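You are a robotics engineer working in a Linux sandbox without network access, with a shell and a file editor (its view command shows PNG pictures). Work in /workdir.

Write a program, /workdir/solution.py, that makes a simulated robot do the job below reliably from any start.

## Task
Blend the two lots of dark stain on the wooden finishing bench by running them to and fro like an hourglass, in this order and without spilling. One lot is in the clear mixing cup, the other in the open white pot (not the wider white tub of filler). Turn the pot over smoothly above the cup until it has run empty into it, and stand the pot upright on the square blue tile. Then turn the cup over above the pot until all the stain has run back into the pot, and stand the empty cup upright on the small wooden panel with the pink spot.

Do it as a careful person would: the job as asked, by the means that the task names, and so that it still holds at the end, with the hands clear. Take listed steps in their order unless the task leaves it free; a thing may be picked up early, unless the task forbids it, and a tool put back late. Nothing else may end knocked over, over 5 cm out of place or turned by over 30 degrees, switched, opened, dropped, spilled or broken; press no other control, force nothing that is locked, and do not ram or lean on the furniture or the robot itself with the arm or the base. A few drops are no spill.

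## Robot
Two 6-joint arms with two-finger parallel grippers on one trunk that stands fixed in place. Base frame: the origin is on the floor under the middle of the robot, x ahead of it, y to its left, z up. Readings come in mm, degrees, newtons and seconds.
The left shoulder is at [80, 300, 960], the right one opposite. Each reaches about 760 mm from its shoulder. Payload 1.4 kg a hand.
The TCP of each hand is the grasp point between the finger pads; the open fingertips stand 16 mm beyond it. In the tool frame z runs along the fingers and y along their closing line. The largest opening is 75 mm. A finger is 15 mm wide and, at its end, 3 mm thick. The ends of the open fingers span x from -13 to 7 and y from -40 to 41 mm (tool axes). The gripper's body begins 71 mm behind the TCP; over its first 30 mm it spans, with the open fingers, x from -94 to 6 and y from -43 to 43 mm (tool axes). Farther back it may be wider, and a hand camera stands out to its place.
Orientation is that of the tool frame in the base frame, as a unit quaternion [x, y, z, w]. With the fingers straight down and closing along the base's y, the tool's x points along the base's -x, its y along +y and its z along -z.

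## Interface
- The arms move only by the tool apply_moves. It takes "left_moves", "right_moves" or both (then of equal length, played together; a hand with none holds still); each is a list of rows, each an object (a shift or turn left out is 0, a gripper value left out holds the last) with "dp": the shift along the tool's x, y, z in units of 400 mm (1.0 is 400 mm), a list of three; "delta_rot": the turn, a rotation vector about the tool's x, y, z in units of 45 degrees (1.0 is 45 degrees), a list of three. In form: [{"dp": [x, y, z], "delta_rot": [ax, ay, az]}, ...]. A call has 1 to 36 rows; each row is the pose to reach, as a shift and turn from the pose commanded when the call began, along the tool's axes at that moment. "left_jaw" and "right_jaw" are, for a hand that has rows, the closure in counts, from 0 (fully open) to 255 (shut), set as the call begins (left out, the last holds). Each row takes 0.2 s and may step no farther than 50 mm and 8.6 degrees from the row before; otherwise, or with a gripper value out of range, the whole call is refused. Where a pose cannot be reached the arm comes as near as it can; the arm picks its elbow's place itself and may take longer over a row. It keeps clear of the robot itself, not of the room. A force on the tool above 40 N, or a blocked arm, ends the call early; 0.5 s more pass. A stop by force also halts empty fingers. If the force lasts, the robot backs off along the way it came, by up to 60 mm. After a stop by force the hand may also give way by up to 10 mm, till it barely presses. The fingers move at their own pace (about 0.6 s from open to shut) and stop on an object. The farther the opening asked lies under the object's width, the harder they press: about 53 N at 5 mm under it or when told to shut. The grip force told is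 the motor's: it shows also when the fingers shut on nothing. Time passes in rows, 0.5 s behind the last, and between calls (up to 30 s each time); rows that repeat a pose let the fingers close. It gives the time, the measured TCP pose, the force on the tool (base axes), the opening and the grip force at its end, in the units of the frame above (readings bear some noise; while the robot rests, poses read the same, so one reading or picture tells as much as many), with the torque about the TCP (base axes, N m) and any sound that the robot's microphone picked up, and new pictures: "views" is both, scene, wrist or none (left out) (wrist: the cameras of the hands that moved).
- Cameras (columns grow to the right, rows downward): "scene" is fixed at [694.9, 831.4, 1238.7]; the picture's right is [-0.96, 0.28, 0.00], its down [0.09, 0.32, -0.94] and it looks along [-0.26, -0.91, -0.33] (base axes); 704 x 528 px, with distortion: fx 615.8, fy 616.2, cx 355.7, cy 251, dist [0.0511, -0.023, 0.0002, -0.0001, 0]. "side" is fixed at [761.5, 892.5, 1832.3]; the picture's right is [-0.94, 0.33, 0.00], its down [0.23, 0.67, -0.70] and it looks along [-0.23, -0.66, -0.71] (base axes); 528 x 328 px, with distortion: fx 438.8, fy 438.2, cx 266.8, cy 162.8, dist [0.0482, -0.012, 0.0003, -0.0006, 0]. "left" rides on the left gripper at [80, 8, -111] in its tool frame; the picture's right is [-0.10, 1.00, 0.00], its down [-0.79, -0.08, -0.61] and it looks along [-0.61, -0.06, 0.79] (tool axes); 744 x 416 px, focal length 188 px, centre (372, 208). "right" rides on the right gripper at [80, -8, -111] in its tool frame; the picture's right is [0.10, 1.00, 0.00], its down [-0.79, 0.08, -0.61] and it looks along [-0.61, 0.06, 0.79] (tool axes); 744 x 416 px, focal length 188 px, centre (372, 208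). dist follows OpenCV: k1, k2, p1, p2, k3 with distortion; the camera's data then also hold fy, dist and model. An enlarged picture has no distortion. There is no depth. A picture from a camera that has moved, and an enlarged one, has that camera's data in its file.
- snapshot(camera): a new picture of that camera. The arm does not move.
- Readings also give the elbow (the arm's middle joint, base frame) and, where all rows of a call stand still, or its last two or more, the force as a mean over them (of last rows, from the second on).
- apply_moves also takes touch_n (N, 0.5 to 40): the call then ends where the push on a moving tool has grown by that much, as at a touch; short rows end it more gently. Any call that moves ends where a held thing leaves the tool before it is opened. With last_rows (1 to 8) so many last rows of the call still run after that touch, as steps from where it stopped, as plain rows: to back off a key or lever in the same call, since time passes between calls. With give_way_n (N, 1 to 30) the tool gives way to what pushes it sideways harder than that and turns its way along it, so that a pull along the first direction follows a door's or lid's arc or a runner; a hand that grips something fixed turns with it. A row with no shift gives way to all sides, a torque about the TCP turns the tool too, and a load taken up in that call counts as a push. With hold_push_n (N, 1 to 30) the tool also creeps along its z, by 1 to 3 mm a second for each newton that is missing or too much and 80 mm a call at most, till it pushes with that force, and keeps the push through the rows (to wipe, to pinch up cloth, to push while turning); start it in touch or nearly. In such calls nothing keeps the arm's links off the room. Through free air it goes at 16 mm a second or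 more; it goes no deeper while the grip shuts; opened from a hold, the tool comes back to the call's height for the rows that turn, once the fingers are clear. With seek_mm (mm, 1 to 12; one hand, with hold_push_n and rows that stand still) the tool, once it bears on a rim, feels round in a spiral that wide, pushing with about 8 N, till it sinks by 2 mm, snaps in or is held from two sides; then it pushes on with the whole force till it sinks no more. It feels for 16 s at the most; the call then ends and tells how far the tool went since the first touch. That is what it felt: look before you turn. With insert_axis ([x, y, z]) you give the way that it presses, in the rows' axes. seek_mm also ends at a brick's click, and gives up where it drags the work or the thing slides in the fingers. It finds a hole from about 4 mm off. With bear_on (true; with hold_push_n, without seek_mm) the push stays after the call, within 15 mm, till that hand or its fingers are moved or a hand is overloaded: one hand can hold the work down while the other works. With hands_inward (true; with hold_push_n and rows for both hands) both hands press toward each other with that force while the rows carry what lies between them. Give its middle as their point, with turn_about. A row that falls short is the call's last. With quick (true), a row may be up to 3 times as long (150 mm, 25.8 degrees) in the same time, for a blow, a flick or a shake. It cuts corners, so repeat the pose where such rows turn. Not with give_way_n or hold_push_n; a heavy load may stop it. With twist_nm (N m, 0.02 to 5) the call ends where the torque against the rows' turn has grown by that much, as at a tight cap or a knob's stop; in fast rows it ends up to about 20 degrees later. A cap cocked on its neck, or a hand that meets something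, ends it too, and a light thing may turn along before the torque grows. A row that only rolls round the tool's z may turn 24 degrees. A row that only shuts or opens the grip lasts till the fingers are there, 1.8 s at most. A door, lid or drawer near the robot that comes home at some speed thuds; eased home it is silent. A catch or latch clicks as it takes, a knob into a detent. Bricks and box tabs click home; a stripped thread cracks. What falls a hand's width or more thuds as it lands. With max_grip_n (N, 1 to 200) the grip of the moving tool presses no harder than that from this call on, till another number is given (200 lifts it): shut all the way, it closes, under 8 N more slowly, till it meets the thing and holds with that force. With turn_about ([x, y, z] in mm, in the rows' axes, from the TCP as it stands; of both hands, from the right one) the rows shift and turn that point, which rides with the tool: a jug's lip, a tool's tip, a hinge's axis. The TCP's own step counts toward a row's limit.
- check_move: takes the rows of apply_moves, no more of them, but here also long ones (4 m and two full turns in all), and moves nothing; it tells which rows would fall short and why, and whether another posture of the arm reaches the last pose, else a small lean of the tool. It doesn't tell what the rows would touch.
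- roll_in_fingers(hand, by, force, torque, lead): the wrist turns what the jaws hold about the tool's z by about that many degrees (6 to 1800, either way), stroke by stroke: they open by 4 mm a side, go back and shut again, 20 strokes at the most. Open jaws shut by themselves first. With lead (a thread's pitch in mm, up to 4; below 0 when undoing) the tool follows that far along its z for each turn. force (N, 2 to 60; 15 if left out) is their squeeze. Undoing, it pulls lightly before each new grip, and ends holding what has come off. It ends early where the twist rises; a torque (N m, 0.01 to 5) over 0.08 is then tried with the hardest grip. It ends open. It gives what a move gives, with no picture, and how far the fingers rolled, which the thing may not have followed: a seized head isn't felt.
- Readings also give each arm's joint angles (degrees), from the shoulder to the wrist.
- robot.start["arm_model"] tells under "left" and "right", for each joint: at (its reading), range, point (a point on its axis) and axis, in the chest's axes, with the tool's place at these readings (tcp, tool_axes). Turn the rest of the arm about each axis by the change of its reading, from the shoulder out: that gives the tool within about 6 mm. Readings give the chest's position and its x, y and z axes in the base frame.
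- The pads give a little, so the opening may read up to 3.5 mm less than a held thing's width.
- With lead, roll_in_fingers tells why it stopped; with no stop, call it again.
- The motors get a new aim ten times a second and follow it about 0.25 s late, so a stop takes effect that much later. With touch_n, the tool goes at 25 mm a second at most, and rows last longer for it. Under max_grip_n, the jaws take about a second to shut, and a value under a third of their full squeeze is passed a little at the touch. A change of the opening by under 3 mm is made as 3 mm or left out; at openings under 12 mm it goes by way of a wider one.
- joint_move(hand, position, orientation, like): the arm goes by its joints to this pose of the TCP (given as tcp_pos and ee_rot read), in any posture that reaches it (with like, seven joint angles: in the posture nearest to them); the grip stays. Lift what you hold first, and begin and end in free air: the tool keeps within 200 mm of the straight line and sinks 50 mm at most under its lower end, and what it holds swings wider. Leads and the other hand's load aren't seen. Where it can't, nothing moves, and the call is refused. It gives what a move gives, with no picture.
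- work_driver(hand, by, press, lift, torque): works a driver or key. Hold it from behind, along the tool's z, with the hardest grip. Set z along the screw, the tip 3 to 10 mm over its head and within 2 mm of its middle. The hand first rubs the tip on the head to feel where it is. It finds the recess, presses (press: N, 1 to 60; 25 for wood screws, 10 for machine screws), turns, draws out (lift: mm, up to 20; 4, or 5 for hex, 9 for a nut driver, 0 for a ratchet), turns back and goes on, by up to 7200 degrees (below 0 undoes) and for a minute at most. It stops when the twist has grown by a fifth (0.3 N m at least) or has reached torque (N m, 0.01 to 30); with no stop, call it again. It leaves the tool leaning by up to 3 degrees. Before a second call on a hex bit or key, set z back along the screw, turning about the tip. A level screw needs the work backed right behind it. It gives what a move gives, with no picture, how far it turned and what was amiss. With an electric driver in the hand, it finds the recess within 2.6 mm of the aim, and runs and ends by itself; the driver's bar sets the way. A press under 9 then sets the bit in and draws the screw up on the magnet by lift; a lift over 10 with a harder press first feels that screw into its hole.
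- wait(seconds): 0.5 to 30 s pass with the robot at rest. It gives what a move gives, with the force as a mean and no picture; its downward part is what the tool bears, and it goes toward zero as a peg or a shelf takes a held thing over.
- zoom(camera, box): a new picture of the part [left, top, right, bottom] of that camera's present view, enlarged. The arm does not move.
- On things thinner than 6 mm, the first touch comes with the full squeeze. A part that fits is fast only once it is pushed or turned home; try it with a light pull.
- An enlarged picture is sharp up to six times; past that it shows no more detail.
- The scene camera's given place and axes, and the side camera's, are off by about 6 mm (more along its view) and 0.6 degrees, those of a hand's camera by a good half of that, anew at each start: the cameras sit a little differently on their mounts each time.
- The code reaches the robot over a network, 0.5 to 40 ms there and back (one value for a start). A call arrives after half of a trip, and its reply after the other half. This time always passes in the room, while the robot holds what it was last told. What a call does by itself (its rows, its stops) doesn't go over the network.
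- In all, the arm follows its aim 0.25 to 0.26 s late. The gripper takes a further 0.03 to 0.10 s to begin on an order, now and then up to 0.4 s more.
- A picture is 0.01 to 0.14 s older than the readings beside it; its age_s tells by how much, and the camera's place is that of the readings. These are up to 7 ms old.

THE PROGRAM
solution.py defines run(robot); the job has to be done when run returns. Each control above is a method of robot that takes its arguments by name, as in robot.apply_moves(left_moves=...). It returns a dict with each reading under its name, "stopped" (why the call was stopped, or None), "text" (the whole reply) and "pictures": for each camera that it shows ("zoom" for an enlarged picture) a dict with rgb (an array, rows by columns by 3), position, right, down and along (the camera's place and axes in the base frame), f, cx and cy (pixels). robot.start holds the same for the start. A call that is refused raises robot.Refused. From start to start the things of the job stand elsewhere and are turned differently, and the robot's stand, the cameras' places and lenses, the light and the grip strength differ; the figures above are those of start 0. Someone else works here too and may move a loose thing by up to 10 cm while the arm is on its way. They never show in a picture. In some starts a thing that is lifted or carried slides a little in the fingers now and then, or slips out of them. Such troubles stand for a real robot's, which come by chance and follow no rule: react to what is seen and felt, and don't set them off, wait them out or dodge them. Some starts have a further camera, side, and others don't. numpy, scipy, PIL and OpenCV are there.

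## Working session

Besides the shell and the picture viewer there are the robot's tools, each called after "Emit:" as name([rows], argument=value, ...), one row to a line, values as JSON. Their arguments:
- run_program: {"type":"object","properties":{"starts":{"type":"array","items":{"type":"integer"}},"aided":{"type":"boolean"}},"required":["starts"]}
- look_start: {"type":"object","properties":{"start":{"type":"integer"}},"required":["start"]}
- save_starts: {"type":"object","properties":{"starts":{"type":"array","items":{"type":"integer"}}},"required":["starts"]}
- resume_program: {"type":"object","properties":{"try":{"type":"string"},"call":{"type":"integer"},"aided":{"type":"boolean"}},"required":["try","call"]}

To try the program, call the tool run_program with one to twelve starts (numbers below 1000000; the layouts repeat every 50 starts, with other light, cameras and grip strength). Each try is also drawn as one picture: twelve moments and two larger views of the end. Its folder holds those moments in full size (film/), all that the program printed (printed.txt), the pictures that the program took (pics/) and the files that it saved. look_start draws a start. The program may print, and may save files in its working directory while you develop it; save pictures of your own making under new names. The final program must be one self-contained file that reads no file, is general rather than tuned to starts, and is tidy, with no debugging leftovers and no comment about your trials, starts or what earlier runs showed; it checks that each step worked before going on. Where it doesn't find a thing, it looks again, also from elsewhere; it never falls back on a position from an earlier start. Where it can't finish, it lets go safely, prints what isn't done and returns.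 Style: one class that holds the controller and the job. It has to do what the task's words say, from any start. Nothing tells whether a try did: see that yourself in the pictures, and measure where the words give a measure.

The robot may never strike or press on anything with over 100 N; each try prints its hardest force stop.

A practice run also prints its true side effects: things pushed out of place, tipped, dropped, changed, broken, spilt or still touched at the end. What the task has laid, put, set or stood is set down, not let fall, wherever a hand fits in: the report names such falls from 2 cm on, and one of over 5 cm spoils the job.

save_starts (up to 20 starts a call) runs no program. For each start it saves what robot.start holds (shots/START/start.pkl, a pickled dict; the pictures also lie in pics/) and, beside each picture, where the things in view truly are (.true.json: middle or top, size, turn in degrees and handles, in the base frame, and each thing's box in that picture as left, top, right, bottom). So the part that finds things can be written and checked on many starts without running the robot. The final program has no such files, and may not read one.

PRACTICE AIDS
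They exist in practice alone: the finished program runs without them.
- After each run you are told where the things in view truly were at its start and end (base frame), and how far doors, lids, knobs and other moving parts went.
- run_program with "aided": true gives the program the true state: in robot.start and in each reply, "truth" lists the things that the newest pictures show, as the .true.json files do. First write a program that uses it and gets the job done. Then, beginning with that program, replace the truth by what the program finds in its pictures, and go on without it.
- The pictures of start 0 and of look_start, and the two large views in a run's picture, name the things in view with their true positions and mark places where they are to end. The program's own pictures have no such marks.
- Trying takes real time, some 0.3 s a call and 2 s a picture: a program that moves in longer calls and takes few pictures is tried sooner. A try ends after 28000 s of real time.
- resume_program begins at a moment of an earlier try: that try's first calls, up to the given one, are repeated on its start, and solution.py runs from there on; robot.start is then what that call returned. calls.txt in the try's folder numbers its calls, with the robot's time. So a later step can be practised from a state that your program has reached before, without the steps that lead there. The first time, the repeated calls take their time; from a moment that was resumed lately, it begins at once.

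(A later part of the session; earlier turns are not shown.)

View /workdir/v/end.png

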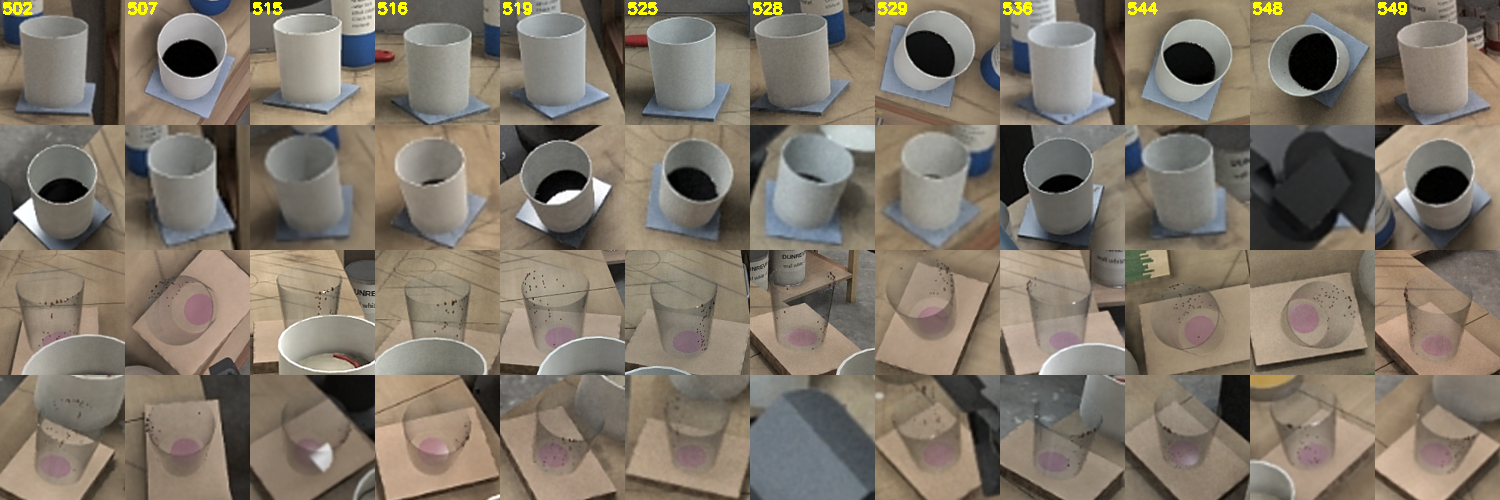

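View /workdir/v/chk_a.png

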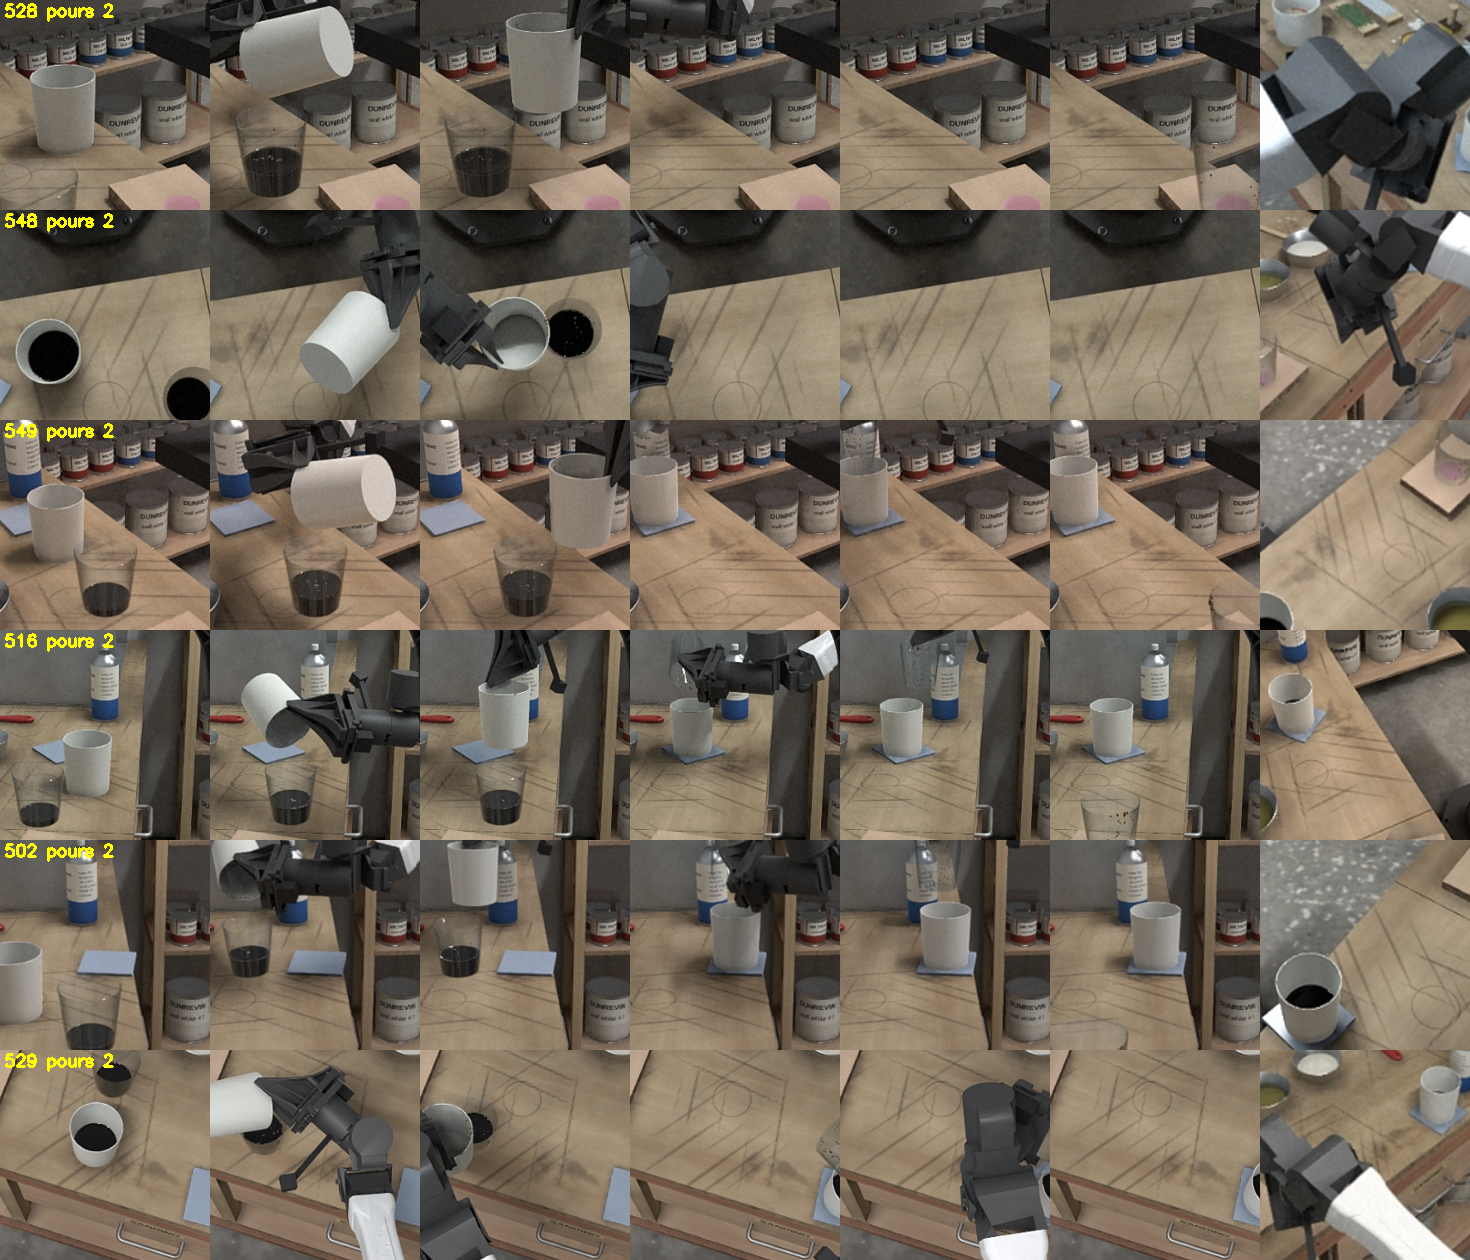

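View /workdir/v/chk_b.png

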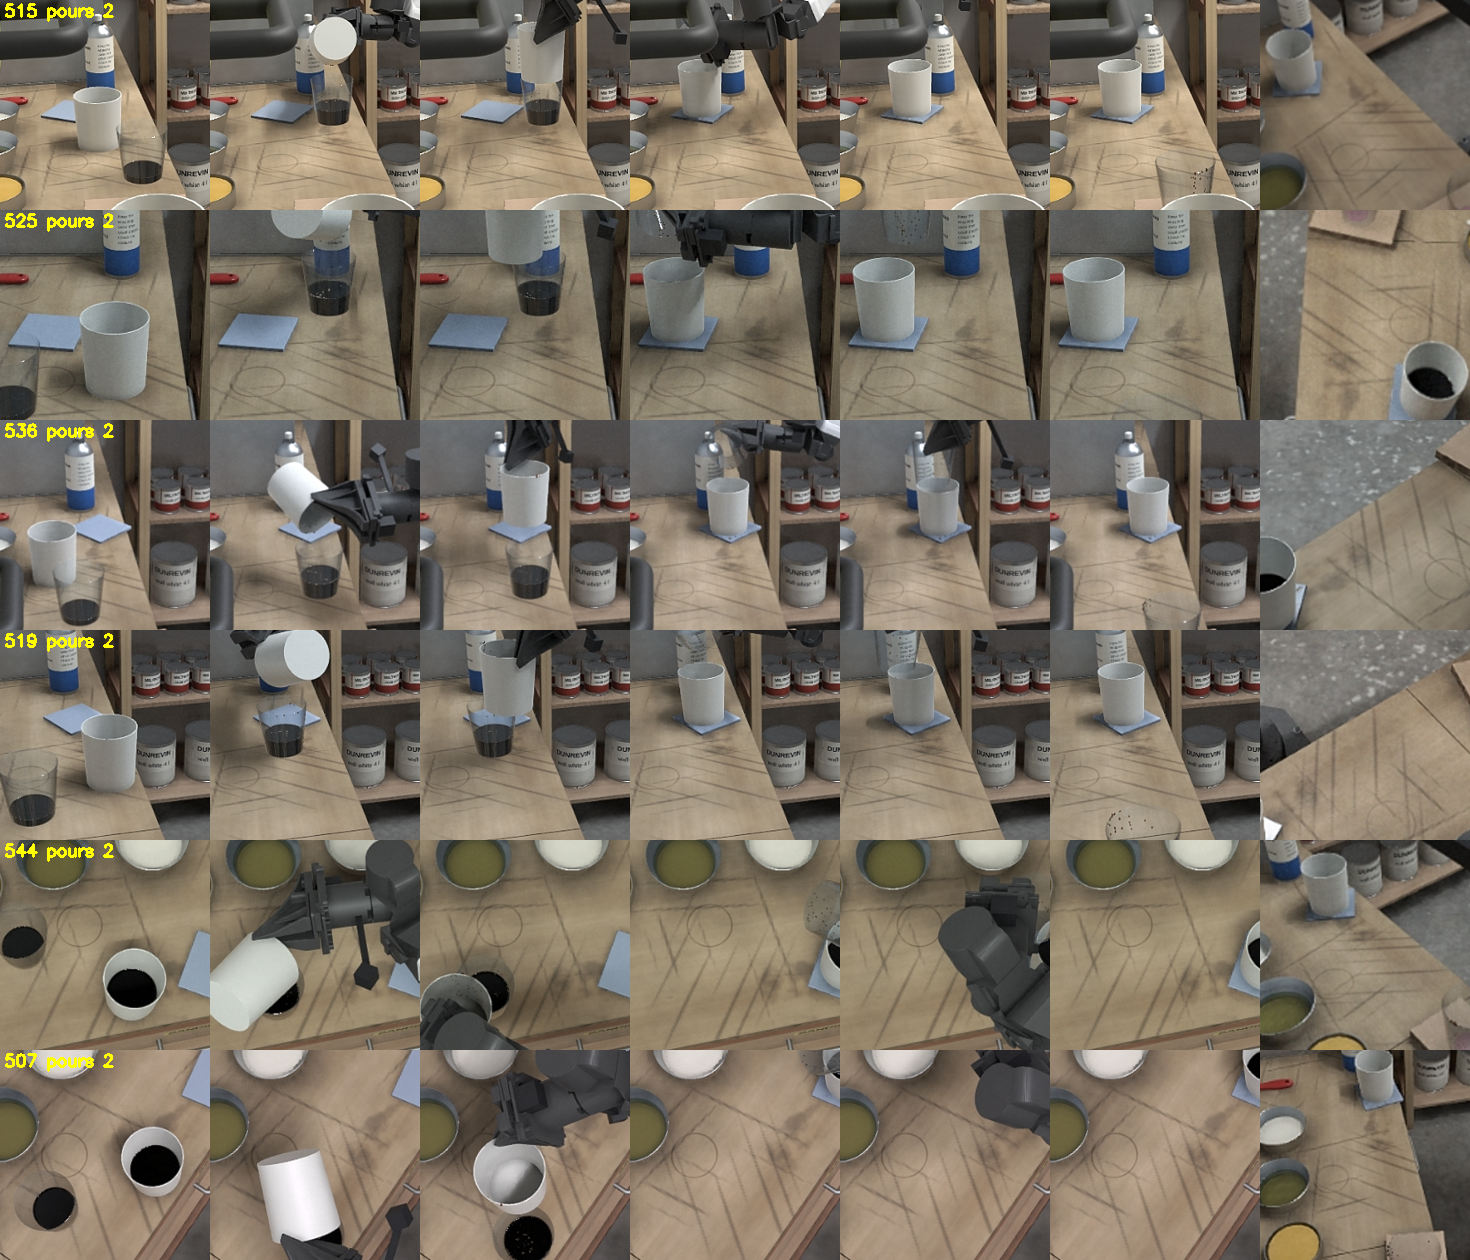

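```bash
cd /workdir && python3 -m py_compile solution.py && echo compiles; grep -nE "open\(|imread|imwrite|pickle|truth|np\.load|np\.save|TODO|debug|start [0-9]|trial" solution.py; echo "--"; grep -nE "^(import|from|class|def run)" solution.py; awk 'length>120' solution.py | wc -l; sed -n 1,25p solution.py
```

```text
compiles
--
8:import math
9:from itertools import product
11:import cv2
12:import numpy as np
13:from numpy.linalg import inv, norm
14:from scipy.ndimage import maximum_filter
15:from scipy.spatial.transform import Rotation
339:class StainBlender:
1108:def run(robot):
0
"""Blend two lots of stain: pot into cup, pot onto the tile, cup into pot, cup onto the panel.

Both vessels are wider than the jaws open, so they are pinched by the wall and tipped with the grip on top.
The arms are read some degrees off, so one Kalman filter follows the arms' offsets, the cameras' mounts, the
places of the things and the seat of the held vessel, from their outlines in all cameras.
Units are mm, degrees and newtons; poses are 4 x 4 matrices in the base frame.
"""
import math
from itertools import product

import cv2
import numpy as np
from numpy.linalg import inv, norm
from scipy.ndimage import maximum_filter
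from scipy.spatial.transform import Rotation

X, Y, Z = np.eye(3)

# The arms.
HANDS = {'left': 1, 'right': -1}
SHOULDER = {hand: np.array([60.0, 300.0 * s, 960.0]) for hand, s in HANDS.items()}
JOINT_RANGE = np.array([[-148, 173], [-88, 118], [2, 175], [-88, 88], [2, 178], [-118, 118]], float)
UPPER_ARM, FOREARM, ELBOW_STRAIGHT = 264.0, math.hypot(245, 60), math.degrees(math.atan2(60, 245))
TOOL_AHEAD = np.array([[0.0, 0, 1], [0, 1, 0], [-1, 0, 0]])
FRICTION = np.array([0.2, 0.62, 0.58, 0.5, 0.28, 0.22])  # degrees that each joint trails its command
```

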